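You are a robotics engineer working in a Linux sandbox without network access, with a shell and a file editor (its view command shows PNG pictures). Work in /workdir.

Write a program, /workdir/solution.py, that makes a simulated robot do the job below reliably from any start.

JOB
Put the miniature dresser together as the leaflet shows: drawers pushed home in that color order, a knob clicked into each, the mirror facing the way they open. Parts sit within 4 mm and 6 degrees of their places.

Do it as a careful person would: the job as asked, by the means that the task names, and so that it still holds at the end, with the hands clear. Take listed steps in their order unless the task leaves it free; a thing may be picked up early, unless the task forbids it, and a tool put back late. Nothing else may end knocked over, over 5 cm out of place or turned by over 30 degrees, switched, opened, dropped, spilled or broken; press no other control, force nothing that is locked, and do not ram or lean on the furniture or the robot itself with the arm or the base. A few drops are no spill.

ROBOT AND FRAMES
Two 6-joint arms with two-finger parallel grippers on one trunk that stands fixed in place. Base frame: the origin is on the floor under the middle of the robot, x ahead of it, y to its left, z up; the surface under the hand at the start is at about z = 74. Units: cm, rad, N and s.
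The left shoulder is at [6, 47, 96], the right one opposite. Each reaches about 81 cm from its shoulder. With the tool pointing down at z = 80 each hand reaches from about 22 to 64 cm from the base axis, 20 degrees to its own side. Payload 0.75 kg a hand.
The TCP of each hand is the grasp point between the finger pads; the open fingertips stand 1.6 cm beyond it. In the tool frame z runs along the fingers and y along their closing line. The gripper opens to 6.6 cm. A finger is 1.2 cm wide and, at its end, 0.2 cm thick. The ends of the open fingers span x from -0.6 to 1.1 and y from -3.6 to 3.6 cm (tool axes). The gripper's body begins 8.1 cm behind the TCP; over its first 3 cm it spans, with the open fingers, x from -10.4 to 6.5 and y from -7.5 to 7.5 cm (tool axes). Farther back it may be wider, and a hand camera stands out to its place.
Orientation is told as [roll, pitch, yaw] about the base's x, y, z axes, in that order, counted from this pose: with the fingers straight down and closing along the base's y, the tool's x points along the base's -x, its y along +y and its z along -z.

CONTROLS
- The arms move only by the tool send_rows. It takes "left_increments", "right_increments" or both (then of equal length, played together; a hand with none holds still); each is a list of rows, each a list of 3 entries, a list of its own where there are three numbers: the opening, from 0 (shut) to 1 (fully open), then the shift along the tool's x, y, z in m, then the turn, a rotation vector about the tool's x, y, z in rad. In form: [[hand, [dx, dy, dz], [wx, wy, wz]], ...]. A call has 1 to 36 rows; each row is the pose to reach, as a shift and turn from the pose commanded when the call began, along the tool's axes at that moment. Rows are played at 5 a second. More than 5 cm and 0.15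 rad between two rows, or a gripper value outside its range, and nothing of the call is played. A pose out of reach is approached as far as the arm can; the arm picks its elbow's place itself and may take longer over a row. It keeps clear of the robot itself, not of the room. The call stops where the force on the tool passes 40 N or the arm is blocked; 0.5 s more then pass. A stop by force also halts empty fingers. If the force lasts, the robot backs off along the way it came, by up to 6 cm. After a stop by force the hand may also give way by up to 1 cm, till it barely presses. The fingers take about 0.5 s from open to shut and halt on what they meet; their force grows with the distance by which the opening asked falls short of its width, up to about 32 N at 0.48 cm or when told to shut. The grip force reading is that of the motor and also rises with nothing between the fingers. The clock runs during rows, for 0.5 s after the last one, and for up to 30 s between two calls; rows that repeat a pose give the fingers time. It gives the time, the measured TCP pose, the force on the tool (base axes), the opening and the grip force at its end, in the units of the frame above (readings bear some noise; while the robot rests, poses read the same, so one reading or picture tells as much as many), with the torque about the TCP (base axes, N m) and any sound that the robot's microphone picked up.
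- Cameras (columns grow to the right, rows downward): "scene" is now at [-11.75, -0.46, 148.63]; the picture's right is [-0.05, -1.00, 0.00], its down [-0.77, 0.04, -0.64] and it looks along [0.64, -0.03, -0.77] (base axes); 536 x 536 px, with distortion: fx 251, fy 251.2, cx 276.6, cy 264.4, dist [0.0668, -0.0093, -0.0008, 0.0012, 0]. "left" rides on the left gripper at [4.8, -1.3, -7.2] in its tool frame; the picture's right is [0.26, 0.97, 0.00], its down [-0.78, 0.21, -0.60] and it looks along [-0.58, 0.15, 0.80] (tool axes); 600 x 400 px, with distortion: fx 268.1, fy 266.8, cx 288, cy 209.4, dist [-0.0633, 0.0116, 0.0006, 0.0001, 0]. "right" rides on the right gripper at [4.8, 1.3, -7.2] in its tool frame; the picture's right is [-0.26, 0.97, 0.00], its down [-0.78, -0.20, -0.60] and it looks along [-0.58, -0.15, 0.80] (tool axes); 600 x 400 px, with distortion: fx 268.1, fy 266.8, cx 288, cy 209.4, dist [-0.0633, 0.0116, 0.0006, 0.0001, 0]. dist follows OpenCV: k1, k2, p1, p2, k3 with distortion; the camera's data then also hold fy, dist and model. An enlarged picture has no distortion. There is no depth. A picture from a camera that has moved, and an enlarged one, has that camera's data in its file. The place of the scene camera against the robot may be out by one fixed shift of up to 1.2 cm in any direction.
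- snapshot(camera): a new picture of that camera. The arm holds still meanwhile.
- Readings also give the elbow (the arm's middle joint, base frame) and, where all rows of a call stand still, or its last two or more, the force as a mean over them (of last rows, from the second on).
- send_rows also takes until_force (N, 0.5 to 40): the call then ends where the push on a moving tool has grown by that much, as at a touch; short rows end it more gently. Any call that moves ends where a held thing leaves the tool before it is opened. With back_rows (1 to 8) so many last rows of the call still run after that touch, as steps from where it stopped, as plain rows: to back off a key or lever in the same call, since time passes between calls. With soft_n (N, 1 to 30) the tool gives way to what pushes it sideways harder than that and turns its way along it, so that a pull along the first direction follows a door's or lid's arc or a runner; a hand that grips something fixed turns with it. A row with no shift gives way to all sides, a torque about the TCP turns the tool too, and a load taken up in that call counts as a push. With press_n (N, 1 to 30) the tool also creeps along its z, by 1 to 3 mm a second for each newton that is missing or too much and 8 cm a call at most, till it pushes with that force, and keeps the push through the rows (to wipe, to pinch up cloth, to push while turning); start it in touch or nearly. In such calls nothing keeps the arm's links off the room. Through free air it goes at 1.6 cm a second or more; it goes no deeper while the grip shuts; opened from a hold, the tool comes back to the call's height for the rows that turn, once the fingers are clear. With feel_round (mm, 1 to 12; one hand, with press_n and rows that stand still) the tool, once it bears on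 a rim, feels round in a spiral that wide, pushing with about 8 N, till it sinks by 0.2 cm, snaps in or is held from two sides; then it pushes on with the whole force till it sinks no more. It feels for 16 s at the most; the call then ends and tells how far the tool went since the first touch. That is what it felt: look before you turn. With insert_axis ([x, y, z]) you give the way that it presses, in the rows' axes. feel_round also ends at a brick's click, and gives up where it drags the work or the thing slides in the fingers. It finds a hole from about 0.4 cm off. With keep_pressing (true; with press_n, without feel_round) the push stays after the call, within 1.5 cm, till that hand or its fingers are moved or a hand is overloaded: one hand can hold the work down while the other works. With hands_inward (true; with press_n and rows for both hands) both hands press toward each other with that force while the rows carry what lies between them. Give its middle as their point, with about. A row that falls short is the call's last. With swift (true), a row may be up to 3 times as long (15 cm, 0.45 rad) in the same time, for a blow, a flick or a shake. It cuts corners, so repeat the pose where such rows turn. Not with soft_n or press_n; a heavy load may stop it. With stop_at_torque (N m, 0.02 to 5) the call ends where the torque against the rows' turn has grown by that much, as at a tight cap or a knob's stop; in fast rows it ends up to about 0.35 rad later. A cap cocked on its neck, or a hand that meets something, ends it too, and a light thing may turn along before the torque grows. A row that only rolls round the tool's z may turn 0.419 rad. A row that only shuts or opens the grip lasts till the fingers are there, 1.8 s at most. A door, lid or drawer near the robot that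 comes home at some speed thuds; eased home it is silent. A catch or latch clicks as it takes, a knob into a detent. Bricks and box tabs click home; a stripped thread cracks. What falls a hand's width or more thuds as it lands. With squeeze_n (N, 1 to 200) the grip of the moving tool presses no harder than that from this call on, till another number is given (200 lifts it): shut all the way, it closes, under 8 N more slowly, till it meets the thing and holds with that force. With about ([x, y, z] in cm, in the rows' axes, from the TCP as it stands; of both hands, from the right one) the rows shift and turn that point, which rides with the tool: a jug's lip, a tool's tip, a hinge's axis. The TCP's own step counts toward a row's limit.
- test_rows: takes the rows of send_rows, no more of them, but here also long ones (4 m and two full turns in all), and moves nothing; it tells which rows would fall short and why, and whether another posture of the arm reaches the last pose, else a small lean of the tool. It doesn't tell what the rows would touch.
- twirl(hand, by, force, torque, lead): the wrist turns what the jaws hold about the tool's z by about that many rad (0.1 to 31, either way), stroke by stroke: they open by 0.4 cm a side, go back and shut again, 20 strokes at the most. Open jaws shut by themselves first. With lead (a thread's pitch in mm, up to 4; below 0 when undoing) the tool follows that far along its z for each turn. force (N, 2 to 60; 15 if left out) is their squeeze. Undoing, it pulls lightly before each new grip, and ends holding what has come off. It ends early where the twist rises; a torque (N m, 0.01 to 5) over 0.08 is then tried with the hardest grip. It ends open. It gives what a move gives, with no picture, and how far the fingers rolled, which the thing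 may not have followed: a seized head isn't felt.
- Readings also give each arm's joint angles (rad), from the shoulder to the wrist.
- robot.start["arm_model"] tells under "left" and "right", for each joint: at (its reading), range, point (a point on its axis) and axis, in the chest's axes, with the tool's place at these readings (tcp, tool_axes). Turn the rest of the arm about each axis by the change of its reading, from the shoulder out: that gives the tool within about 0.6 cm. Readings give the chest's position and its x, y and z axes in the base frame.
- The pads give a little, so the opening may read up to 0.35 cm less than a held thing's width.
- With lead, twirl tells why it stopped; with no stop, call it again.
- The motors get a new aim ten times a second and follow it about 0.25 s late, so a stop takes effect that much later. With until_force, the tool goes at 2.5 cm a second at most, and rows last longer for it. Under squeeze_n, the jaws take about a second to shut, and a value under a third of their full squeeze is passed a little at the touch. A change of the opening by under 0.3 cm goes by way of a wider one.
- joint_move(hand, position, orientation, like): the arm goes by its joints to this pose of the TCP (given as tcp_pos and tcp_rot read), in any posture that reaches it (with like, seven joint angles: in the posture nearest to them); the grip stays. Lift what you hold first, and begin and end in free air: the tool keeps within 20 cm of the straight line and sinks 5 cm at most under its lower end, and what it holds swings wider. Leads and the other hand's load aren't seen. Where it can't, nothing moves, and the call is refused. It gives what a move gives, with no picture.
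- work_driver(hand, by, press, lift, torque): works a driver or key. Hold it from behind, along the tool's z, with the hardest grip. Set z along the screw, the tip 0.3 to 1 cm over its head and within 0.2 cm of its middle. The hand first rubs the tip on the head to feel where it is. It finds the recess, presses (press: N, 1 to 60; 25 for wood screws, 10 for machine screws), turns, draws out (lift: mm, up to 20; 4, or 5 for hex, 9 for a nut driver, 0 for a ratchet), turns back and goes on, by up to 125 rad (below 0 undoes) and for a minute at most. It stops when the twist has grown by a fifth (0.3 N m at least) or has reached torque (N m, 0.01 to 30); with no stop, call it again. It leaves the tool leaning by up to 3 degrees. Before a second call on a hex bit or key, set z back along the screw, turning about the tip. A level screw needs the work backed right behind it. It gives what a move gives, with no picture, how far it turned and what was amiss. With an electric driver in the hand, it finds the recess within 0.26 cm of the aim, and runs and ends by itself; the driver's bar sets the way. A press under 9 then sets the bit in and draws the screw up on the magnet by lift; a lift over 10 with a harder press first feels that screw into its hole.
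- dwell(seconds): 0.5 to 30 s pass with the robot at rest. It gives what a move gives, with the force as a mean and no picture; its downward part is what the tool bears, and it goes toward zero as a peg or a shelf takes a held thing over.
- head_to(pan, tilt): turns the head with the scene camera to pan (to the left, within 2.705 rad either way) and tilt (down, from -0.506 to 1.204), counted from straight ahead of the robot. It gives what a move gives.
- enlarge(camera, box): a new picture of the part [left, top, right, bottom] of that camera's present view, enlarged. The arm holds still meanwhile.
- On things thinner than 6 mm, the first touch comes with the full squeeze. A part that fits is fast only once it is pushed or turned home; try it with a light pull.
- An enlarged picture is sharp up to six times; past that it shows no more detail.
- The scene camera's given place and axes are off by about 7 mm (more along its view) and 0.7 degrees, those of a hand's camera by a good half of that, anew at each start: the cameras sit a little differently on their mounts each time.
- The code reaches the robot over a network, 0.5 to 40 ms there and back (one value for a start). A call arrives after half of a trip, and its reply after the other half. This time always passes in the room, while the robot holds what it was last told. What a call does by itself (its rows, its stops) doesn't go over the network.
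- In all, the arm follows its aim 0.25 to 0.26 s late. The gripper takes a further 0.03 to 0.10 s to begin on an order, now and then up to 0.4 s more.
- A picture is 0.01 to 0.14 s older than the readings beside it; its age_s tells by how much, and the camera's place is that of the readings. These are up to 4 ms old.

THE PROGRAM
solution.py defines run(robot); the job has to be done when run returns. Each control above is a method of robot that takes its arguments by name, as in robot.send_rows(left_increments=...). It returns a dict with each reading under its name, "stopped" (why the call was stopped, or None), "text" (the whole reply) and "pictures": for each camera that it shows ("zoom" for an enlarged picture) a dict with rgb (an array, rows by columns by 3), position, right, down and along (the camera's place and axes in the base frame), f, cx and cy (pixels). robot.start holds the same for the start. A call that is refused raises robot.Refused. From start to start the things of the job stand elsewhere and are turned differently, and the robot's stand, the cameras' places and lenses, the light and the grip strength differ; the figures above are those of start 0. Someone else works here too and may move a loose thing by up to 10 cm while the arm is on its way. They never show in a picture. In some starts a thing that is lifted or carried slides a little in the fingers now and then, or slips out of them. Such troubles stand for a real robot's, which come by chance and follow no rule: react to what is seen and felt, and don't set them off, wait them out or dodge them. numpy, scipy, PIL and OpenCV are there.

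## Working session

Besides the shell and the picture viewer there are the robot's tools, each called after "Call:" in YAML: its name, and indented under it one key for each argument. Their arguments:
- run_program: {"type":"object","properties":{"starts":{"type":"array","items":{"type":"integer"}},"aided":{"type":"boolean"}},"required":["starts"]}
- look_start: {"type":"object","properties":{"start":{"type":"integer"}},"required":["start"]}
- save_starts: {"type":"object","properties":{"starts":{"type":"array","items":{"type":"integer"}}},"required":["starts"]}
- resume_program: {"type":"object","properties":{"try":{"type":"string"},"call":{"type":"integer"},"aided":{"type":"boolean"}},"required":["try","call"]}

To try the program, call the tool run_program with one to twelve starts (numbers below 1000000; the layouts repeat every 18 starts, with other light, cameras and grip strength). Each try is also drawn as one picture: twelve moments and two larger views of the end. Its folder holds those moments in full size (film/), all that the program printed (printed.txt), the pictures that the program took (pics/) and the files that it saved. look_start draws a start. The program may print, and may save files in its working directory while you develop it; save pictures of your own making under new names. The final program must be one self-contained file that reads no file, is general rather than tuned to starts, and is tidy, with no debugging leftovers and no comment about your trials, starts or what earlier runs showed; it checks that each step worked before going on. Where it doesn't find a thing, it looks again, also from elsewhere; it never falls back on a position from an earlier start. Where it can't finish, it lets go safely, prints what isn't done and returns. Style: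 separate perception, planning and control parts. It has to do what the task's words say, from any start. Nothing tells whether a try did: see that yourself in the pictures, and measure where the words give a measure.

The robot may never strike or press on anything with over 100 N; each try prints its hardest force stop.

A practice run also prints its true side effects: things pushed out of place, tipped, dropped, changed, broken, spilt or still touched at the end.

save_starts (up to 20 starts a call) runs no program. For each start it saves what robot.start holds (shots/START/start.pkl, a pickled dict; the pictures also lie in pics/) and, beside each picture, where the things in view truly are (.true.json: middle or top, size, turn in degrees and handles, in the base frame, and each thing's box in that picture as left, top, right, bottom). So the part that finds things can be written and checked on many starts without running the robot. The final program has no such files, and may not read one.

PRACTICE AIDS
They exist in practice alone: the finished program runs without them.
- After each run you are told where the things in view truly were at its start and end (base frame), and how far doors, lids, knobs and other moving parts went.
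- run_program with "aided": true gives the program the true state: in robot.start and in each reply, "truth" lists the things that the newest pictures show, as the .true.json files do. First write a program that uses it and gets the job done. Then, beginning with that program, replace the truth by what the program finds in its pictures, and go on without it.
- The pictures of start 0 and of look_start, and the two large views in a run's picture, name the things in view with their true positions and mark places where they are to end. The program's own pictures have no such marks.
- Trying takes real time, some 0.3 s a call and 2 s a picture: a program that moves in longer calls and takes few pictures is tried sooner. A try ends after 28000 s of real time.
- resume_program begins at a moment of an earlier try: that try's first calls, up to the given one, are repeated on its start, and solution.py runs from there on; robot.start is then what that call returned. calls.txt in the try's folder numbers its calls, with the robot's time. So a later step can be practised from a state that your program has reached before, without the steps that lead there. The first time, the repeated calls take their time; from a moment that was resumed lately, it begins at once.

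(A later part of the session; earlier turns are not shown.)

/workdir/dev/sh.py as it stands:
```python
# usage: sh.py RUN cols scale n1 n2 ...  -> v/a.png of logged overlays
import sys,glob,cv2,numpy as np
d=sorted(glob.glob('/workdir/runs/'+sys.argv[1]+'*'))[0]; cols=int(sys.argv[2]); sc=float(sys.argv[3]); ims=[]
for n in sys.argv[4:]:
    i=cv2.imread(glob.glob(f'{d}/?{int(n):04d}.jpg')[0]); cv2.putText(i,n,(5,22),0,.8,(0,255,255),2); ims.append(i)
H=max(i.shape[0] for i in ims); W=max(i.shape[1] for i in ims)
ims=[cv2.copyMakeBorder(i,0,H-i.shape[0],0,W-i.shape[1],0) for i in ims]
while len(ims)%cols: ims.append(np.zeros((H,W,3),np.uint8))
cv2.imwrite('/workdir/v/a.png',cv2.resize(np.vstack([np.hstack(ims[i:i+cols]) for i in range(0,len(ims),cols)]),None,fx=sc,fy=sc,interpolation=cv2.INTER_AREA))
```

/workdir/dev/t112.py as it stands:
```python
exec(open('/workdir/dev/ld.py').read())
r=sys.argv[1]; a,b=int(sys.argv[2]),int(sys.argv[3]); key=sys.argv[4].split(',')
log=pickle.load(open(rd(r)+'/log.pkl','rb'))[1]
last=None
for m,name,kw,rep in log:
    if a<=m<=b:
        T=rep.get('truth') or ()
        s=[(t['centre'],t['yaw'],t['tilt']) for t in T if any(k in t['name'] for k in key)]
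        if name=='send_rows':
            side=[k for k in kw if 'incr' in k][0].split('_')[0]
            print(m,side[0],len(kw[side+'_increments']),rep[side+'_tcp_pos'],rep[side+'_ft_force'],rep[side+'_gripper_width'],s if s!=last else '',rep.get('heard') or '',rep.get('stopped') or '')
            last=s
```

```bash
cd /workdir; sed -n 60,195p src/b_shapes.py | cut -c1-200; cat dev/ld.py
```

```text
            for k in range(len(rings) - 1) if profile[k + 1][0] > profile[k][0]]


def mark(outline, axis, level, outward, material=HOLE):
    """A hole or an inlay, drawn as a film on a face."""
    return prism(outline, axis, level - 0.01 * outward, level + 0.004 * outward, material, round_sides=True, rims=(False, True))


def balance(points, centre, up):
    """The direction, near the given one, that points up when points with their weight at this centre have come to rest."""
    planes = ConvexHull(points).equations
    for _ in range(2):
        up = -planes[(planes[:, :3] @ up / (planes[:, :3] @ centre + planes[:, 3])).argmax(), :3]
    return up


class Shape:
    """The pieces that a camera sees, and the boxes (low corner, high corner) that a hand must keep off.

    A stance is a way of resting on the bench: the shape's own direction that then points up, and the
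    angle after which it looks the same again when it is turned on the spot. The usual stances come first.
    """

    def __init__(self, name, pieces, boxes=None, stances=(), usual=1, paints=None, weight=None):
        self.name, self.pieces, self.usual = name, pieces, usual
        self.paints = paints or (pieces[0].material,)
        self.points = np.vstack([piece.points for piece in pieces])
        self.low, self.high = self.points.min(0), self.points.max(0)
        self.centre, self.radius = (self.low + self.high) / 2, norm(self.high - self.low) / 2
        self.hull = self.points[ConvexHull(self.points).vertices]
        self.stances = [(balance(self.hull, self.centre if weight is None else weight, np.asarray(up, float)), period) for up, period in stances]
        self.boxes = np.array([(self.low, self.high)] if boxes is None else boxes, float)
        self.edges = [np.concatenate(column) for column in zip(*(piece.edges for piece in pieces))]


# The carcass stands on its origin; x runs across it, y toward its back.
WALL_IN, WALL_OUT, FRONT, BACK, FLOOR, CROWN = 5.42, 6.3, -4.75, 4.27, 4.28, 22.58
GROOVES, GROOVE_WIDTH = (8.8, 13.5, 18.2), 0.62
BAYS = (6.27, 10.98, 15.68, 20.38)
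DOWELS = [(x, y) for x in (-5.86, 5.86) for y in (-2.85, 2.85)]
DEPTH, DRAWER_PLAY, LEG_Y, OVERHANG = 8.9, 0.5, 4.16, 0.7
BOSS_Y, BOSS_TOP, PLATE = 1.15, 2.4, 0.79
PEG, TAB = 0.79, 1.2
CARCASS_WEIGHT = (0, 0.6, 11.7)
COLOUR_ORDER = (("cream", CREAM), ("green", GREEN), ("teal", TEAL), ("blue", BLUE))


def carcass_shape():
    pieces = [prism(rounded(6.68, 5.08, 0.3, steps=1), 2, 3.56, FLOOR, MAHOGANY),
              block((-WALL_OUT, WALL_OUT), (BACK, BACK + 0.5), (FLOOR, CROWN), OAK)]
    cuts = [FLOOR] + [z + way * GROOVE_WIDTH / 2 for z in GROOVES for way in (-1, 1)] + [CROWN]
    leg = [(0, 0.6), (0.37, 0.75), (0.79, 0.5), (2.16, 0.91), (2.88, 0.63), (3.56, 0.89)]
    for side in (-1, 1):
        pieces.append(block((side * 5.83, side * WALL_OUT), (FRONT, BACK), (FLOOR, CROWN), MAHOGANY))
        pieces += [block((side * WALL_IN, side * 5.83), (FRONT, BACK), cuts[k:k + 2], MAHOGANY) for k in (0, 2, 4, 6)]
        for y in (-LEG_Y, LEG_Y):
            pieces += lathe(leg, MAHOGANY, (side * 5.6, y), 10)
    for spot in DOWELS:
        pieces += lathe([(CROWN, 0.31), (CROWN + 0.4, 0.31), (CROWN + 0.77, 0.14)], OAK, spot, 10)
    return Shape("carcass", pieces, [((-6.7, -5.1, 0), (6.7, 5.1, FLOOR)), ((-WALL_OUT, BACK, FLOOR), (WALL_OUT, BACK + 0.5, CROWN)),
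                                     ((-WALL_OUT, FRONT, FLOOR), (-WALL_IN, BACK, CROWN + 0.5)),
                                     ((WALL_IN, FRONT, FLOOR), (WALL_OUT, BACK, CROWN + 0.5))],
                 stances=[(up, 360) for up in (Z, -Y, X, -X, Y)], paints=(MAHOGANY, OAK))


def drawer_shape(name, paint):
    """The origin is the middle of the front; the axes are those of the carcass."""
    pieces = [block((-5.3, 5.3), (0, 0.9), (-2, 2), paint), mark(ellipse(0.33, 0.33, count=12), 1, 0, -1),
              block((-5.2, 5.2), (0.9, 8.6), (-1.99, -1.59), OAK), block((-5, 5), (8.48, DEPTH), (-1.8, 1.69), paint)]
    pieces += [block((side * 5.2, side * 4.8), (0.9, 8.6), (-1.59, 1.7), paint) for side in (-1, 1)]
    boxes = [((-5.3, 0, -2), (5.3, 0.9, 2)), ((-5.2, 0, -2), (5.2, DEPTH, -1.6)), ((-5.2, 8.5, -2), (5.2, DEPTH, 1.7)),
             ((-5.2, 0, -2), (-4.8, DEPTH, 1.7)), ((4.8, 0, -2), (5.2, DEPTH, 1.7))]
    return Shape(name, pieces, boxes, stances=[(up, 360) for up in (-Y, Z, -Z, X, -X, Y)])


def top_shape():
    pieces = [prism(rounded(7, 5.45, 0.5), 2, 0, PLATE, MAHOGANY),
              prism(rounded(3.48, 1.15, 0.45, (0, BOSS_Y)), 2, PLATE, BOSS_TOP, MAHOGANY),
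              mark(rounded(1.67, 0.32, 0.3, (0, BOSS_Y)), 2, BOSS_TOP, 1)]
    pieces += [mark(ellipse(0.34, 0.34, spot, 12), 2, level, way) for spot in DOWELS for level, way in ((PLATE, 1), (0, -1))]
    return Shape("top", pieces, [((-7, -5.45, 0), (7, 5.45, PLATE)), ((-3.5, BOSS_Y - 1.15, PLATE), (3.5, BOSS_Y + 1.15, BOSS_TOP))],
                 stances=[(Z, 360), ((0, -0.3, -1), 360), (-Z, 360)])


def mirror_shape():
    """The origin is the end of the tab; the glass faces -y."""
    centre = (0, 4.63)
    return Shape("mirror", [prism(ellipse(2.9, 3.47, centre, 32), 1, -0.355, 0.355, COPPER),
                            mark(ellipse(2.29, 2.83, centre, 32), 1, -0.355, -1, GLASS),
                            block((-2, 2), (-0.355, 0.355), (TAB, 2.0), COPPER), block((-1.5, 1.5), (-0.2, 0.2), (0, TAB), COPPER)],
                 stances=[(-Y, 360), (Y, 360)], usual=2)


def knob_shape():
    """The origin is where the peg meets the flange."""
    return Shape("knob", lathe([(-PEG, 0.195), (0.1 - PEG, 0.297), (0, 0.297)], STEEL, count=12)
                 + lathe([(0, 0.65), (0.2, 0.65), (0.41, 0.4), (0.71, 0.4), (0.91, 0.856), (1.72, 0.856), (1.97, 0.61)], COPPER, count=20),
                 stances=[(Z, 0), (-Z, 0), (X, 360)], usual=3, paints=(COPPER,), weight=1.1 * Z)


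# Where the parts belong: in the carcass's frame, and for a knob in its drawer's.
SHELF_SEATS = [shift(0, BACK - DEPTH / 2, z) for z in GROOVES]
DRAWER_SEATS = [shift(0, BACK - DEPTH, z) for z in reversed(BAYS)]
TOP_SEAT, MIRROR_SEAT, KNOB_SEAT = shift(z=CROWN), shift(0, BOSS_Y + 0.1, CROWN + BOSS_TOP - TAB), spin(X, np.pi / 2)

HOLDER_HOLES, HOLDER_HEIGHT = [(x, y) for x in (-2.5, 2.5) for y in (-2.5, 2.5)], 1.2
RACK_SLOTS, RACK_HEIGHT, SLOT_DEPTH = (-8.88, -2.88, 3.12, 9.12), 1.6, 1.4
EDGE_BEFORE_RACK, SILL_BEHIND_RACK, SILL_HEIGHT = 20.5, 14.6, 11.0

CARCASS, TOP, MIRROR, KNOB = carcass_shape(), top_shape(), mirror_shape(), knob_shape()
DRAWERS = [drawer_shape(name, paint) for name, paint in COLOUR_ORDER]
SHELF = Shape("shelf", [prism(rounded(5.75, DEPTH / 2, 0.23, steps=1), 2, -0.25, 0.25, OAK)], stances=[(Z, 180)])
RACK = Shape("rack", [block((-10.47, 10.47), (-6.6, 6.6), (0, RACK_HEIGHT), OAK)], stances=[(Z, 360)])
HOLDER = Shape("holder", [block((-4.19, 4.19), (-4.19, 4.19), (0, HOLDER_HEIGHT), OAK)]
               + [mark(ellipse(0.34, 0.34, spot, 12), 2, HOLDER_HEIGHT, 1) for spot in HOLDER_HOLES], stances=[(Z, 90)])
# The bench has its origin on its front edge, the window sill on the bench under its lip. Leaflets lean on it, left of the rack.
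WORKTOP = Shape("bench", [block((0, 54), (-90, 90), (-3, 0), BENCH)], [((-3, -120, -10), (70, 120, 0))])
SILL = Shape("sill", [block((0, 16), (-100, 22), (SILL_HEIGHT - 1.2, SILL_HEIGHT), UNKNOWN)],
             [((0, -120, SILL_HEIGHT - 1.2), (30, 120, SILL_HEIGHT)), ((2, -120, 0), (30, 120, SILL_HEIGHT))])
LEAFLETS, LEAFLETS_ON_SILL = Shape("leaflets", [block((0, 15), (9.5, 120), (0, 30), UNKNOWN)]), shift(z=SILL_HEIGHT) @ spin(Y, 0.26)

# The hand, in the tool frame. A finger's sections are (z, lowest x, highest x, inner y, outer y).
FINGER_SECTIONS = np.array([(1.59, -0.18, 0.85, 0.0, 0.1), (-2.68, -1.65, 1.67, 0.4, 2.1), (-5.5, -2.65, 2.43, 0.68, 2.74), (-8.1, -2.2, 2.4, 0.7, 2.8)])
PINCH, FINGER_TAPER = np.array([0.33, 0.0, 1.6]), 0.094


def finger_shape(side):
    rings = [[(a, side * i, z), (b, side * i, z), (b, side * o, z), (a, side * o, z)] for z, a, b, i, o in FINGER_SECTIONS]
    return Shape("finger", [Piece(rings[k], rings[k + 1], ROBOT) for k in range(len(rings) - 1)])


FINGERS = {side: finger_shape(side) for side in (-1, 1)}
PALM = Shape("palm", [prism([(-1.8, -7.7), (1.8, -7.7), (3.2, 0), (1.8, 7.7), (-1.8, 7.7), (-3.2, 0)], 2, -11.2, -8.1, ROBOT),
                      block((-3, 3), (-3, 3), (-21, -11.2), ROBOT), block((-10.6, -3), (-2.6, 2.6), (-16, -10), ROBOT)])
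LENS = Shape("lens", [block((-1.3, 1.3), (-1.3, 3.0), (-2.4, -0.3), ROBOT)])
LIMB = Shape("limb", [block((-3.5, 3.5), (-3.5, 3.5), (-3, 33), ROBOT)])
# offline: loads all of src + tail; helpers to load logged looks/surveys/checkpoints
import glob,sys,json,os
for _f in sorted(glob.glob('/workdir/src/*.py'))+['/workdir/dev/tail.py']:
    _s=open(_f).read()
    if _f.endswith('tail.py'): _s=_s[:_s.index('def wrap_method')]
    exec(compile(_s,_f,'exec'))
print=_print
def rd(r): return sorted(glob.glob('/workdir/runs/'+r+'*'))[0]
def ck(r,k): return loads(pickle.load(open(f'{rd(r)}/c{k:02d}.pk','rb'))[1])
class Replay:
    def __init__(s,pics): s.pics=[dict(p,rgb=cv2.imdecode(p['rgb'],1)) for p in pics]
    def snapshot(s,camera): return {'pictures':{camera:s.pics.pop(0)}}
    def enlarge(s,camera,box): return {'pictures':{'zoom':s.pics.pop(0)}}
def lk(r,n):
    "-> job, arm, freedoms, args, kwargs, truth; job.worker.eyes.look(arm,freedoms,*args,**kwargs) replays it"
    global _ROBOT
    b,pics,truth=pickle.load(open(f'{rd(r)}/l{n:04d}.pk','rb')); _ROBOT=Replay(pics); return (*loads(b),truth)
def sv(r,n):
    "-> job, view, truth"
    b,pics,truth=pickle.load(open(f'{rd(r)}/s{n:04d}.pk','rb')); job=loads(b); E=job.worker.eyes
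    return job,View(Replay(pics).pics[0],E.camera,E.palette),truth
def sheet(ims,cols,out='/workdir/v/a.png',sc=1):
    H=max(i.shape[0] for i in ims); W=max(i.shape[1] for i in ims)
    ims=[cv2.copyMakeBorder(i,0,H-i.shape[0],0,W-i.shape[1],0) for i in ims]
    while len(ims)%cols: ims.append(np.zeros((H,W,3),np.uint8))
    im=np.vstack([np.hstack(ims[i:i+cols]) for i in range(0,len(ims),cols)])
    cv2.imwrite(out,cv2.resize(im,None,fx=sc,fy=sc,interpolation=cv2.INTER_AREA))
TOPPED=CARCASS
Scene.cluttered=np.zeros(Scene.CELLS.shape[:2],bool); Scene.clutter=[]
_pf=Arm.palette_for
def _pf2(s,p):
    if not hasattr(s,'palettes'): s.palettes=[s.palette] if getattr(s,'palette',None) else []
    return _pf(s,p)
Arm.palette_for=_pf2; Arm.failed_grips=[]
```

```bash
cd /workdir; grep -n -E "^==|^fit|^lay|^stand|STOP|TEXT" runs/031_start70/trace.txt | cut -c1-150 | head -70
```

```text
1:== 0 get ready  #0 t=0 real=0
26:== 1 lay the carcass down  #35 t=84 real=218
36:== 2 fit shelf 1  #58 t=114 real=308
135:fit shelf 1: the shelf does not go in
136:== 2 fit shelf 1  #166 t=292 real=808 c50
157:== 3 fit shelf 2  #198 t=343 real=951
183:== 4 fit shelf 3  #232 t=396 real=1084
211:== 5 stand the carcass up  #268 t=451 real=1225
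216:   #279 STOP stopped in row 14 (right hand): the force on the tool passed its limit at 61 N (the readings are from after the stop); the commanded 
224:stand the carcass up: the hand is held up on its way to the carcass
225:== 5 stand the carcass up  #291 t=513 real=1377 c51
236:== 9 fit the top  #320 t=555 real=1500
258:== 10 fit the cream drawer  #350 t=593 real=1610
279:== 11 fit the green drawer  #386 t=667 real=1828
300:== 12 fit the teal drawer  #421 t=778 real=2106
321:== 13 fit the blue drawer  #456 t=852 real=2246
349:== 14 make sure of shelf 3  #501 t=965 real=2521
353:== 15 make sure of shelf 2  #512 t=991 real=2555
357:== 16 fit the blue drawer's knob  #523 t=1014 real=2586
376:   #550 TEXT heard: snap
382:== 17 fit the teal drawer's knob  #561 t=1071 real=2727
385:fit the teal drawer's knob: the knob is not where it was thought to be
386:== 17 fit the teal drawer's knob  #563 t=1081 real=2743 c52
411:   #601 TEXT heard: snap
420:== 18 fit the green drawer's knob  #615 t=1150 real=2935
442:   #645 TEXT heard: snap
450:== 19 fit the cream drawer's knob  #658 t=1271 real=3281
476:fit the cream drawer's knob: the knob is not to be found
477:== 19 fit the cream drawer's knob  #699 t=1348 real=3392 c53
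504:fit the cream drawer's knob: the knob is not to be found
505:== 19 fit the cream drawer's knob  #747 t=1434 real=3516 c54
534:fit the cream drawer's knob: the knob is not to be found
535:== 19 fit the cream drawer's knob  #797 t=1521 real=3639 c55
564:fit the cream drawer's knob: the knob is not to be found
565:== 19 fit the cream drawer's knob  #846 t=1609 real=3771 c56
594:fit the cream drawer's knob: the knob is not to be found
595:== 19 fit the cream drawer's knob  #896 t=1696 real=3913 c57
624:fit the cream drawer's knob: the knob is not to be found
625:== 19 fit the cream drawer's knob  #945 t=1784 real=4049 c58
653:fit the cream drawer's knob: the knob is not to be found
660:== end #1004 t=1881 real=4221
```

```bash
cd /workdir; sed -n '26,135p' runs/031_start70/trace.txt | grep -v "look" | cut -c1-150 | head -80;  sed -n '211,235p;382,392p' runs/031_start70/trace.txt | cut -c1-250; python dev/t112.py 031_start70 555 575 knob | cut -c1-260
```

```text
== 1 lay the carcass down  #35 t=84 real=218
   plan carcass left last=True from [38.  8. 89.] along [ 0.84 -0.47 -0.26] to [36.  6. 82.] along [-0.28 -0.   -0.96] cam [-0.96 -0.    0.28] 0.3s
   #42 fingers (0, 200) -> 0.86
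   #51 fingers (3.0, 200) -> 2.97
   #58 survey missing [] moved [] 7.5s
== 2 fit shelf 1  #58 t=114 real=308
   plan shelf right last=True from [ 39. -19.  82.] along [-0.   -0.17 -0.98] to [29. -0. 82.] along [-0.02  0.17 -0.98] cam [-0.    0.98  0.17] 0.2s
   #63 fingers (0, 200) -> 0.37
        seen [-0.26  0.52 10.46  0.72  1.66  0.38]
   #68 guide [-0.81  0.15 10.31  0.17  4.17 -0.02] [-7.7, -13.6, -1.7] w0.37
        seen [-0.67  0.09 10.32  0.01  3.8  -0.13]
   #71 guide [-0.73  0.01  9.47 -0.22  4.3   0.09] [0.0, -2.7, 2.0] w0.37
   #72 guide [-0.4   0.2  11.16 -0.1   3.23 -0.06] [2.1, 5.2, -3.7] w0.37
   #73 guide [-0.59  0.03  9.58 -0.21  3.91  0.06] [-0.9, -1.8, 2.0] w0.37
   #75 guide [ 0.41  0.11  9.02  0.27  4.07 -0.19] [-2.4, -3.6, 0.5] w0.37
        seen [ 0.86  0.1   9.02  0.2  -0.58 -0.28]
   #78 guide [ 0.82  0.18 11.68 -0.03 -0.89  0.03] [1.0, 3.7, -4.7] w0.37
        seen [ 0.88  0.15 11.66  0.04 -1.15  0.04]
   #81 guide [-0.62 -0.07 10.47 -0.27  4.09  0.  ] [-4.2, -9.9, -1.6] w0.37
        seen [-0.62 -0.03 10.48 -0.3   4.07  0.08]
   #84 guide [-0.61  0.15  9.47  0.34  4.21  0.19] [1.0, 2.8, 3.0] w0.37
   #85 guide [-0.63  0.02 11.19 -0.17  3.81  0.16] [0.4, 0.6, -6.3] w0.37
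   #86 guide [-0.66 -0.01  9.61 -0.05  4.09  0.22] [0.1, 1.9, 3.5] w0.37
   #88 guide [ 0.37  0.08  8.92 -0.07  4.17 -0.04] [-7.5, -14.5, -3.1] w0.37
        seen [-0.22  0.08  8.9  -0.34  4.24 -0.69]
   #91 guide [ 0.3   0.05  8.4   0.07  3.93 -0.36] [-7.2, -14.1, 2.6] w0.37
        seen [-0.04  0.15  8.44  0.47  6.   -1.42]
   #94 guide [-0.02  0.24 11.1   0.47  5.44 -1.59] [-0.1, 0.4, -6.1] w0.37
        seen [-0.03  0.24 11.08  0.43  5.49 -1.46]
   #97 guide [-0.51  0.25 10.89  0.01  3.47 -0.02] [8.6, 16.8, 0.0] w0.37
        seen [-0.49  0.25 10.88 -0.01  3.48  0.05]
   #100 guide [-0.7   0.12 10.06 -0.09  4.22  0.06] [-2.2, -3.7, 2.1] w0.37
        seen [-0.73  0.13 10.08 -0.1   4.16  0.15]
   #103 guide [-0.71  0.18  9.54  0.19  4.34  0.09] [0.2, 1.5, 3.2] w0.37
   #104 guide [-0.44  0.16 10.98  0.08  3.66 -0.05] [0.0, -0.5, -6.6] w0.37
   #105 guide [-0.73  0.11  9.45  0.08  4.22 -0.07] [0.1, -0.2, 2.0] w0.37
   #106 guide [-0.54  0.03 11.21 -0.48  3.53  0.01] [2.6, 3.5, -4.4] w0.37
   #107 guide [-0.57  0.24  9.62  0.31  4.12 -0.05] [0.9, -0.9, 3.2] w0.37
   #108 guide [-0.51  0.05 11.14 -0.31  3.72  0.18] [0.7, 2.7, -5.3] w0.37
   #109 guide [-0.61  0.15  9.49  0.3   4.37  0.33] [-3.6, -4.9, -1.0] w0.37
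   #111 guide [ 0.38  0.03  8.88 -0.11  4.26 -0.06] [-6.5, -15.9, -1.7] w0.37
        seen [ 0.02 -0.06  8.86 -0.27  4.45  0.8 ]
   #114 guide [ 0.28  0.16  8.47  0.22  3.89 -0.21] [-8.0, -14.6, 1.6] w0.37
        seen [-0.14  0.17  8.5   0.45  5.3  -1.58]
   #117 guide [-0.13  0.19 11.01  0.33  5.08 -1.78] [-0.5, 0.8, -5.8] w0.37
        seen [-0.14  0.19 11.    0.3   5.17 -1.45]
   #120 guide [-0.57 -0.09 10.71 -0.02  3.58  0.1 ] [8.3, 17.4, 0.9] w0.37
        seen [-0.57 -0.09 10.69 -0.07  3.71  0.18]
   #123 guide [-0.66 -0.15  9.56 -0.01  4.04  0.09] [1.1, 1.6, 3.5] w0.37
   #125 guide [ 0.47 -0.41  9.3  -0.11  3.28 -0.26] [-6.7, -10.5, 2.0] w0.37
        seen [ 0.45 -0.47  9.31 -0.32  2.98 -0.27]
   #128 guide [ 0.34 -0.7  11.83 -0.84  2.92 -0.44] [-0.2, -0.9, -6.4] w0.37
        seen [ 0.35 -0.7  11.82 -0.8   2.83 -0.4 ]
   #131 guide [-0.5  -0.01 10.78 -0.12  3.44  0.  ] [7.9, 16.5, 0.0] w0.37
        seen [-0.49 -0.   10.76 -0.06  3.51  0.07]
   #134 guide [-0.63 -0.04  9.47 -0.17  3.89  0.09] [1.1, 2.5, 3.0] w0.37
   #135 guide [-0.34  0.08 11.1  -0.07  3.72 -0.16] [0.5, -0.9, -6.1] w0.37
   #136 guide [-0.44  0.19  9.62  0.17  3.9   0.11] [0.2, 2.2, 3.3] w0.37
   #137 guide [-0.37 -0.07 11.01 -0.35  3.74  0.21] [0.0, 0.6, -5.8] w0.37
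   #138 guide [-0.5  -0.06  9.65  0.06  4.03  0.19] [0.2, 2.0, 4.9] w0.37
   #140 guide [ 0.58 -0.21  9.32  0.01  3.36 -0.32] [-7.6, -13.1, 0.5] w0.37
        seen [ 0.52 -0.16  9.3  -0.09  3.03 -0.32]
   #143 guide [ 0.5  -0.16 12.16 -0.54  2.52 -0.29] [-1.9, -1.8, -5.5] w0.37
        seen [ 0.48 -0.16 12.16 -0.42  2.5  -0.15]
   #146 guide [-0.64  0.07 10.96 -0.44  3.53  0.09] [7.7, 16.4, 0.8] w0.37
        seen [-0.6   0.08 10.95 -0.42  3.47  0.18]
   #149 guide [-0.66  0.19 10.55  0.09  3.78  0.25] [-5.4, -8.6, -1.1] w0.37
        seen [-0.68  0.17 10.54  0.07  3.87  0.28]
   #152 guide [-0.82  0.05  9.55 -0.03  4.08  0.22] [0.9, 2.6, 3.8] w0.37
   #153 guide [-0.65  0.1  10.91  0.08  3.7   0.14] [-0.6, 0.7, -6.1] w0.37
   #154 guide [-0.88 -0.02  9.66 -0.15  4.24  0.02] [-0.3, -1.0, 2.4] w0.37
   #155 guide [-0.5   0.03 11.12 -0.21  3.73  0.02] [1.9, 0.1, -6.6] w0.37
   #156 guide [-0.51  0.19  9.65  0.09  3.85  0.12] [0.3, 2.7, 4.0] w0.37
   #157 guide [-0.73 -0.04 11.02 -0.43  3.79  0.19] [-0.1, 1.4, -5.4] w0.37
   #158 guide [-0.72  0.01  9.45  0.2   4.15  0.25] [-1.3, -2.3, 2.0] w0.37
   #160 guide [ 0.06 -0.04  8.76  0.07  4.24  0.11] [-8.9, -14.8, -3.1] w0.37
        seen [-0.16 -0.04  8.78  0.1   4.69  0.56]
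   #163 guide [ 0.24  0.07  8.39  0.24  4.17 -0.22] [-9.0, -15.3, 2.6] w0.37
        seen [-0.06  0.15  8.41  0.62  6.38 -1.38]
   #166 guide [-0.06  0.2  10.91  0.49  6.08 -1.17] [-0.4, -1.7, -5.3] w0.37
== 5 stand the carcass up  #268 t=451 real=1225
   plan cream right last=True from [52.  3. 82.] along [ 0.44  0.25 -0.86] to [25. 20. 82.] along [ 0.08  0.5  -0.86] cam [-0.05  0.87  0.5 ] 0.6s
   #270 look r 0.82/195 hand 0.13 0.3 | cream q0.96 0.10 0.4  2.6s 
   #273 fingers (0, 200) -> 3.89
   #278 look r 0.85/240 0.80/352 hand 0.04 0.3 | cream q0.83 0.64 28.8  8.4s WIDE
   #279 STOP stopped in row 14 (right hand): the force on the tool passed its limit at 61 N (the readings are from after the stop); the commanded pose is now the measured one
   #280 fingers (5.8, 200) -> 5.85
   #282 look r 0.58/215 hand 0.39 0.5 | cream q0.66 1.67 22.7  4.2s WIDE
   #286 found carcass [32.4  4.7 79. ] z[ 1.   -0.07 -0.02] x[-0.07 -1.   -0.  ]
   #286 survey missing [] moved [('cream', 0.5), ('blue', 0.9), ('carcass', 3.4)] 12.8s
   plan carcass right last=True from [31. -1. 82.] along [-0.27  0.02 -0.96] to [42. -6. 85.] along [ 0.97  0.   -0.26] cam [0.26 0.   0.97] 0.3s
   #288 look r 0.84/334 hand 0.10 0.4 | carcass q0.83 0.06 0.1  3.3s 
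   #290 look r 0.83/325 hand 0.04 0.1 | carcass q0.83 0.03 0.1  2.7s 
stand the carcass up: the hand is held up on its way to the carcass
== 5 stand the carcass up  #291 t=513 real=1377 c51
   #298 survey missing [] moved [] 10.2s
   plan carcass right last=True from [31. -1. 82.] along [-0.27  0.02 -0.96] to [43. -6. 85.] along [ 0.97  0.   -0.26] cam [-0.26 -0.   -0.97] 0.4s
   #300 look r 0.81/394 hand 0.10 0.1 | carcass q0.87 0.01 0.2  2.8s 
   #303 fingers (0, 200) -> 0.86
   #306 look r 0.72/130 0.86/337 hand 0.14 0.5 | carcass q0.81 0.30 1.3  6.0s 
   #309 look r 0.69/147 0.87/353 hand 0.11 2.1 | carcass q0.82 0.45 2.2  7.8s WIDE
   #312 fingers (3.0, 200) -> 2.97
   #315 look r 0.69/186 0.85/386 hand 0.18 0.5 | carcass q0.73 0.19 0.8  5.4s 
   #320 front []
   #320 survey missing [] moved [] 10.3s
== 17 fit the teal drawer's knob  #561 t=1071 real=2727
   plan knob right last=True from [ 27. -12.  77.] along [-0.13 -0.32 -0.94] to [39. -0. 86.] along [ 0.94  0.03 -0.34] cam [-0.34 -0.01 -0.94] 3.9s
   #563 look r FAIL hand 0.00 0.0 | knob q0.00 0.00 0.0  3.3s 
fit the teal drawer's knob: the knob is not where it was thought to be
== 17 fit the teal drawer's knob  #563 t=1081 real=2743 c52
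   #570 confirm 0.69 -> 0.61 knob [24.6 -7.9 74.8] z[-0.51  0.86  0.  ] x[ 0. -0.  1.]
   #571 confirm 0.69 -> 0.61 knob [24.5 -7.9 74.8] z[-0.45  0.89  0.  ] x[ 0. -0.  1.]
   #572 front []
   #572 survey missing ['knob'] moved [] 20.9s
   plan knob right last=True from [ 27. -39.  77.] along [-0.32 -0.13 -0.94] to [39. -0. 86.] along [ 0.94  0.03 -0.34] cam [-0.34 -0.01 -0.94] 8.7s
   #574 look r 0.94/100 hand 0.05 0.3 | knob q0.95 0.03 0.0  1.4s 
555 l 5 [47.49, 5.57, 101.88] [12.6, -8.0, -0.4] 4.2 [([30.3, -25.7, 75.4], 170.0, 0), ([27.6, -39.4, 75.4], -100.0, 0), ([41.2, 0.2, 80.3], -88.0, 90), ([27.2, -12.0, 75.4], -129.0, 0)]  
556 l 18 [26.31, 41.1, 109.85] [5.4, -2.5, 3.8] 4.2   
557 r 24 [26.19, -40.86, 110.23] [4.6, 3.1, 4.3] 3.06   
562 r 18 [27.62, -9.72, 81.13] [-6.0, -10.3, 2.5] 3.06 [([30.3, -25.7, 75.4], 170.0, 0), ([27.6, -39.4, 75.4], -100.0, 0), ([41.2, 0.2, 80.3], -88.0, 90), ([25.1, -7.6, 74.8], -144.0, 78)]  
566 r 18 [25.93, -40.99, 110.1] [4.1, 2.3, 4.0] 3.06   
573 r 12 [29.34, -38.27, 81.39] [2.5, 0.4, 3.2] 3.06   
575 r 5 [27.91, -38.99, 76.95] [2.6, 2.2, 2.7] 3.06   
```

```bash
cd /workdir; awk '/^== 20/,0' runs/031_start49/trace.txt | cut -c1-190 | head -40; awk '/^== 20/,0' runs/031_start64/trace.txt | cut -c1-190 | grep -v "guide" | head -70
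```

```text
== 20 fit the mirror  #679 t=1200 real=2996
   plan mirror right last=True from [ 39. -10.  81.] along [ 0.01  0.94 -0.34] to [ 48.   5. 105.] along [-0.02  0.94 -0.34] cam [ 0.01 -0.34 -0.94] 0.1s
   #681 look r 0.70/416 hand 0.07 0.4 | mirror q0.66 0.14 0.5  1.7s 
   #684 fingers (0, 200) -> 0.69
   #688 look r 0.67/133 0.75/869 hand 0.06 0.1 | mirror q0.49 2.19 27.4 | carcass q0.75 0.22 0.4  33.2s WIDE
        seen [-2.26  0.47  3.59  0.86 26.47 -7.17]
fit the mirror: the right arm cannot reach a pose
== 20 fit the mirror  #689 t=1248 real=3098 c50
   #697 front []
   #697 survey missing [] moved [] 8.4s
   plan mirror right last=False from [ 26. -42. 110.] along [-0.01 -0.05 -1.  ] to [39. -9. 82.] along [-0.11  0.69 -0.72] cam [ 0.05 -0.72 -0.69] 0.1s
   #701 look r 0.67/381 0.77/734 hand 0.13 0.6 | mirror q0.56 0.33 0.6 | rack q0.94 0.07 0.2  7.2s 
        seen [ 0.25 -0.02  3.09 -0.32 -0.4  -0.59]
   #702 guide [-0.08  0.14  2.2   0.03  0.2  -0.21] [-6.2, -5.2, 3.1] w0.69
   #704 look r 0.67/380 0.77/727 hand 0.03 0.1 | mirror q0.57 0.08 0.6 | rack q0.94 0.01 0.1  6.7s 
        seen [-0.03  0.15  2.2  -0.07 -0.32 -0.35]
   #705 guide [ 0.09  0.02  1.51 -0.32 -0.19  0.02] [2.3, 1.5, 3.7] w0.69
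   #706 guide [-0.11  0.21  2.48  0.11  0.39 -0.25] [-1.5, -1.1, -7.3] w0.69
   #707 guide [ 0.06 -0.03  1.52 -0.08  0.02  0.  ] [2.5, 1.3, 3.2] w0.69
   #708 guide [-0.42  0.29  1.07  0.2   0.59 -0.04] [-8.6, -6.6, 6.5] w0.69
   #710 look r 0.67/379 0.78/714 hand 0.03 0.1 | mirror q0.59 0.07 0.8 | rack q0.94 0.01 0.1  6.8s 
        seen [-0.34  0.25  1.04 -0.01 -0.13 -0.1 ]
   #711 guide [-0.5   0.47  3.32  0.18  0.06 -0.24] [0.3, -0.4, -7.3] w0.69
   #713 look r 0.67/373 0.78/736 hand 0.04 0.1 | mirror q0.59 0.02 0.5 | rack q0.95 0.01 0.0  5.9s 
        seen [-0.53  0.47  3.34  0.27  0.48 -0.42]
   #714 guide [ 0.04 -0.11  1.96 -0.17 -0.    0.  ] [2.3, 1.2, 3.3] w0.69
   #716 look r 0.68/379 0.77/720 hand 0.02 0.1 | mirror q0.59 0.01 0.1 | rack q0.95 0.00 0.0  4.8s 
        seen [ 0.04 -0.12  1.96 -0.17  0.16  0.05]
   #717 guide [-0.06  0.19  1.61  0.07  0.14 -0.17] [-7.3, -6.1, 2.9] w0.69
   #718 guide [-0.09  0.17  2.42  0.18  0.29 -0.19] [0.7, -0.2, -7.8] w0.69
   #719 guide [ 0.02 -0.35  1.45 -0.34  0.3   0.08] [2.6, 0.9, 3.1] w0.69
   #720 guide [-0.12  0.27  2.4   0.29  0.42  0.08] [-1.3, -0.1, -5.8] w0.69
   #721 guide [ 0.09  0.14  1.53  0.23  0.06 -0.08] [2.4, 1.1, 2.8] w0.69
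   #722 guide [-0.07  0.13  2.43  0.08  0.11 -0.17] [-0.6, -1.0, -6.6] w0.69
   #723 guide [ 0.02 -0.21  1.42 -0.42 -0.01  0.09] [0.6, -0.5, 3.0] w0.69
   #724 guide [-0.3   0.19  1.05  0.25  0.67 -0.13] [-6.8, -6.7, 8.3] w0.69
   #726 look r 0.67/380 0.78/710 hand 0.04 0.3 | mirror q0.59 0.07 0.9 | rack q0.96 0.01 0.0  5.5s 
        seen [-0.23  0.23  1.01  0.26 -0.14 -0.3 ]
   #727 guide [-0.41  0.39  3.18  0.51  0.13 -0.35] [0.6, -0.6, -6.5] w0.69
   #729 look r 0.66/379 0.78/733 hand 0.06 0.1 | mirror q0.57 0.27 2.8 | rack q0.95 0.01 0.0  11.5s 
== 20 fit the mirror  #749 t=1254 real=3100
   plan mirror right last=True from [ 39. -26.  81.] along [ 0.    0.94 -0.34] to [ 48.   0. 105.] along [-0.21  0.92 -0.34] cam [ 0.07 -0.33 -0.94] 0.2s
   #751 look r 0.65/426 hand 0.03 0.4 | mirror q0.73 0.13 4.3  3.7s 
   #754 fingers (0, 200) -> 0.70
   #758 look r 0.75/130 0.76/895 hand 0.03 0.1 | mirror q0.57 1.06 15.1 | carcass q0.73 0.31 0.5  57.1s WIDE
        seen [-0.96  0.16  3.06  0.44 13.78 -4.97]
   #761 look r 0.63/161 0.76/888 hand 0.14 0.2 | mirror q0.50 0.09 0.6 | carcass q0.72 0.09 0.5  22.8s 
        seen [ 0.31 -0.85  3.18  0.92 -0.17 -0.06]
   #764 look r 0.65/183 0.75/887 hand 0.17 0.2 | mirror q0.51 0.06 0.5 | carcass q0.70 0.08 0.5  39.7s 
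        seen [ 0.01 -0.47  1.43  0.33  0.58  0.46]
fit the mirror: the right arm cannot reach a pose
== 20 fit the mirror  #769 t=1352 real=3358 c51
   #777 front []
   #777 survey missing [] moved [] 8.0s
   plan mirror right last=False from [ 26. -42. 110.] along [-0.02 -0.01 -1.  ] to [ 39. -25.  81.] along [-0.09  0.83 -0.56] cam [ 0.05 -0.55 -0.83] 0.0s
   #781 look r 0.69/342 0.89/280 hand 0.10 0.5 | mirror q0.59 0.09 2.4 | rack q0.95 0.06 0.2  3.7s 
        seen [ 0.11  0.1   3.27 -0.55  2.51 -0.35]
   #784 look r 0.68/378 0.88/267 hand 0.03 0.0 | mirror q0.60 0.06 0.5 | rack q0.95 0.01 0.1  4.5s 
        seen [ 0.07 -0.16  2.04 -0.28  0.51  0.22]
   #794 look r 0.69/398 0.90/252 hand 0.02 0.1 | mirror q0.63 0.18 1.2 | rack q0.95 0.01 0.0  3.6s 
        seen [-0.17  0.03  0.91 -0.97  0.07 -0.37]
   #797 look r 0.67/364 0.89/274 hand 0.05 0.2 | mirror q0.62 0.16 1.3 | rack q0.95 0.01 0.0  3.6s 
        seen [-0.21  0.1   2.8   0.28  0.26 -0.04]
   #800 look r 0.69/384 0.90/267 hand 0.03 0.0 | mirror q0.63 0.01 0.2 | rack q0.96 0.01 0.0  3.7s 
        seen [-0.08 -0.05  2.04 -0.06  0.1   0.05]
   #808 look r 0.69/390 0.91/251 hand 0.02 0.1 | mirror q0.64 0.17 1.2 | rack q0.96 0.00 0.0  3.8s 
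        seen [-0.01  0.06  0.91 -0.73 -0.3  -0.7 ]
   #811 look r 0.67/362 0.90/274 hand 0.05 0.1 | mirror q0.61 0.15 1.1 | rack q0.96 0.01 0.0  3.6s 
        seen [-0.19  0.19  2.97  0.16  0.41 -0.56]
   #814 look r 0.68/382 0.89/263 hand 0.03 0.1 | mirror q0.61 0.04 0.2 | rack q0.94 0.01 0.0  4.1s 
        seen [-0.05  0.13  2.12 -0.16 -0.15  0.18]
   #820 look r 0.69/395 0.91/251 hand 0.00 0.0 | mirror q0.64 0.20 1.5 | rack q0.96 0.01 0.0  5.8s 
        seen [-0.12  0.03  0.88 -1.14 -0.72 -0.44]
   #823 look r 0.68/359 0.89/272 hand 0.03 0.1 | mirror q0.62 0.21 2.0 | rack q0.95 0.01 0.0  5.7s 
        seen [-0.4   0.23  2.97  0.18  1.17 -0.17]
   #826 look r 0.68/383 0.90/266 hand 0.03 0.1 | mirror q0.62 0.03 0.0 | rack q0.96 0.00 0.0  4.6s 
        seen [ 0.08 -0.06  2.07  0.3   0.01  0.38]
   #830 look r 0.68/394 0.91/250 hand 0.03 0.1 | mirror q0.63 0.20 1.7 | rack q0.95 0.01 0.0  4.4s 
        seen [-0.03  0.01  0.84 -0.87 -0.82 -0.34]
   #833 look r 0.67/365 0.90/273 hand 0.06 0.1 | mirror q0.61 0.22 2.0 | rack q0.96 0.01 0.0  4.8s 
        seen [-0.2   0.26  2.85  0.62  0.73 -0.17]
   #836 look r 0.69/381 0.89/269 hand 0.03 0.1 | mirror q0.61 0.06 0.4 | rack q0.95 0.00 0.0  4.4s 
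        seen [ 0.27 -0.08  2.18 -0.28 -0.4  -0.01]
   #846 look r 0.66/383 0.91/253 hand 0.04 0.2 | mirror q0.62 0.23 1.5 | rack q0.96 0.01 0.0  3.8s 
        seen [-0.14  0.06  1.29 -0.86 -0.01 -0.38]
   #849 look r 0.68/340 0.90/273 hand 0.04 0.0 | mirror q0.59 0.18 1.9 | rack q0.96 0.01 0.0  4.1s 
        seen [-0.    0.09  3.42 -0.34 -1.73 -0.17]
   #852 look r 0.68/359 0.89/266 hand 0.04 0.1 | mirror q0.61 0.02 0.3 | rack q0.95 0.01 0.0  3.2s 
        seen [-0.28  0.14  2.24  0.13  0.4   0.1 ]
   #856 look r 0.68/385 0.91/246 hand 0.04 0.0 | mirror q0.61 0.19 1.2 | rack q0.95 0.01 0.0  3.1s 
        seen [-0.23  0.03  0.82 -1.11  0.29 -0.15]
fit the mirror: the mirror does not go in
== 20 fit the mirror  #857 t=1487 real=3590 c52
   #865 front []
   #865 survey missing [] moved [] 5.4s
   plan mirror right last=False from [ 26. -43. 110.] along [-0.01 -0.01 -1.  ] to [ 39. -25.  81.] along [-0.08  0.83 -0.56] cam [ 0.07 -0.55 -0.83] 0.0s
   #869 look r 0.67/329 0.90/273 hand 0.09 0.3 | mirror q0.59 0.22 1.3 | rack q0.96 0.01 0.0  3.8s 
        seen [ 0.02  0.61  3.25  1.5   0.06 -0.15]
   #872 look r 0.68/357 0.90/265 hand 0.02 0.0 | mirror q0.59 0.04 0.2 | rack q0.96 0.01 0.0  3.3s 
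        seen [ 0.07  0.04  2.28  0.09 -0.11 -0.03]
   #878 look r 0.69/382 0.91/246 hand 0.03 0.1 | mirror q0.64 0.19 1.8 | rack q0.95 0.00 0.0  3.4s 
        seen [-0.02  0.04  0.78 -0.54 -1.18 -0.52]
   #881 fingers (2.6, 200) -> 2.62
   #887 front []
   #887 survey missing ['mirror'] moved [] 14.6s
   #891 front []
   #891 survey missing ['mirror'] moved [] 16.2s
   #893 look r 0.95/77 hand 0.14 0.3  1.5s 
   #896 look l 0.74/60 hand 0.03 0.1  1.3s 
   #899 look r 0.95/123 hand 0.04 0.2  1.0s 
```

```bash
cd /workdir; python dev/t112.py 031_start49 679 690 mirror | cut -c1-200; python dev/t112.py 031_start64 749 769 mirror | cut -c1-200; python dev/sh.py 031_start49 2 0.8 681 688 ; cp v/a.png v/b.png; python dev/sh.py 031_start64 2 0.8 751 758 761 764; python -c "
import cv2,numpy as np
a,b=cv2.imread('v/b.png'),cv2.imread('v/a.png'); W=max(a.shape[1],b.shape[1])
cv2.imwrite('v/a.png',np.vstack([cv2.copyMakeBorder(i,0,0,0,W-i.shape[1],0) for i in (a,b)]))"
```

```text
680 r 24 [39.99, -14.15, 83.21] [2.6, -0.6, 4.3] 2.64 [([39.0, -8.7, 78.3], -90.0, 0)]  
682 r 5 [40.16, -9.81, 81.77] [-6.4, -5.2, 5.0] 2.64   
683 r 1 [40.16, -9.78, 81.76] [-6.0, -4.4, 5.7] 0.69 [([39.1, -8.7, 78.4], -89.0, 1)]  
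684 r 1 [40.16, -9.76, 81.76] [-6.7, -4.4, 4.8] 0.69 [([39.1, -8.6, 78.4], -89.0, 1)]  
685 r 4 [40.24, -9.7, 84.68] [7.1, 2.6, -9.0] 0.69 [([39.2, -8.6, 81.2], -89.0, 1)]  
686 r 18 [47.61, 5.73, 109.28] [-16.9, -13.4, -4.3] 0.69 [([47.0, 7.0, 105.2], -87.0, 0)]  
689 r 10 [46.5, 5.65, 110.29] [-2.5, -1.6, -2.1] 0.69 [([46.3, 5.9, 106.1], -84.0, 13)]  
750 r 24 [38.98, -29.14, 82.68] [-5.9, 0.4, 5.5] 2.55 [([39.0, -23.7, 78.3], -90.0, 0)]  
752 r 5 [39.16, -24.83, 81.01] [2.4, -1.5, 4.3] 2.55   
753 r 1 [39.04, -24.83, 81.0] [1.1, -1.6, 5.6] 0.73 [([39.1, -23.7, 78.4], -92.0, 1)]  
754 r 1 [39.02, -24.82, 81.0] [0.8, -2.8, 5.3] 0.7   
755 r 4 [39.14, -24.75, 83.93] [5.9, 0.0, -8.8] 0.7 [([39.2, -23.6, 81.3], -93.0, 0)]  
756 r 19 [47.41, 0.93, 108.07] [-16.5, -10.4, -3.9] 0.7 [([47.1, 1.8, 104.9], -76.0, 0)]  
759 r 10 [46.4, 1.27, 108.29] [-8.0, -6.6, -4.4] 0.7 [([46.3, 1.3, 104.9], -71.0, 14)]  
762 r 5 [46.79, 1.6, 106.76] [-1.7, -0.7, 0.8] 0.7 [([46.6, 1.7, 103.4], -71.0, 13)]  
765 r 3 [46.72, 1.2, 107.79] [-1.4, -1.3, -4.5] 0.7 [([46.6, 1.3, 104.4], -71.0, 14)]  
766 r 7 [47.04, 1.53, 106.63] [12.1, 6.5, 7.3] 0.7 [([46.9, 1.6, 103.3], -71.0, 14)]  
767 r 3 [46.62, 1.35, 107.86] [14.7, 9.6, 0.9] 0.7 [([46.5, 1.4, 104.5], -72.0, 14)]  
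768 r 7 [46.98, 1.63, 106.65] [10.8, 6.9, 6.1] 0.7 [([46.8, 1.7, 103.3], -71.0, 13)]  
769 r 2 [46.72, 1.3, 107.14] [17.4, 12.3, 1.8] 0.7 [([46.6, 1.3, 103.8], -71.0, 14)]  
```

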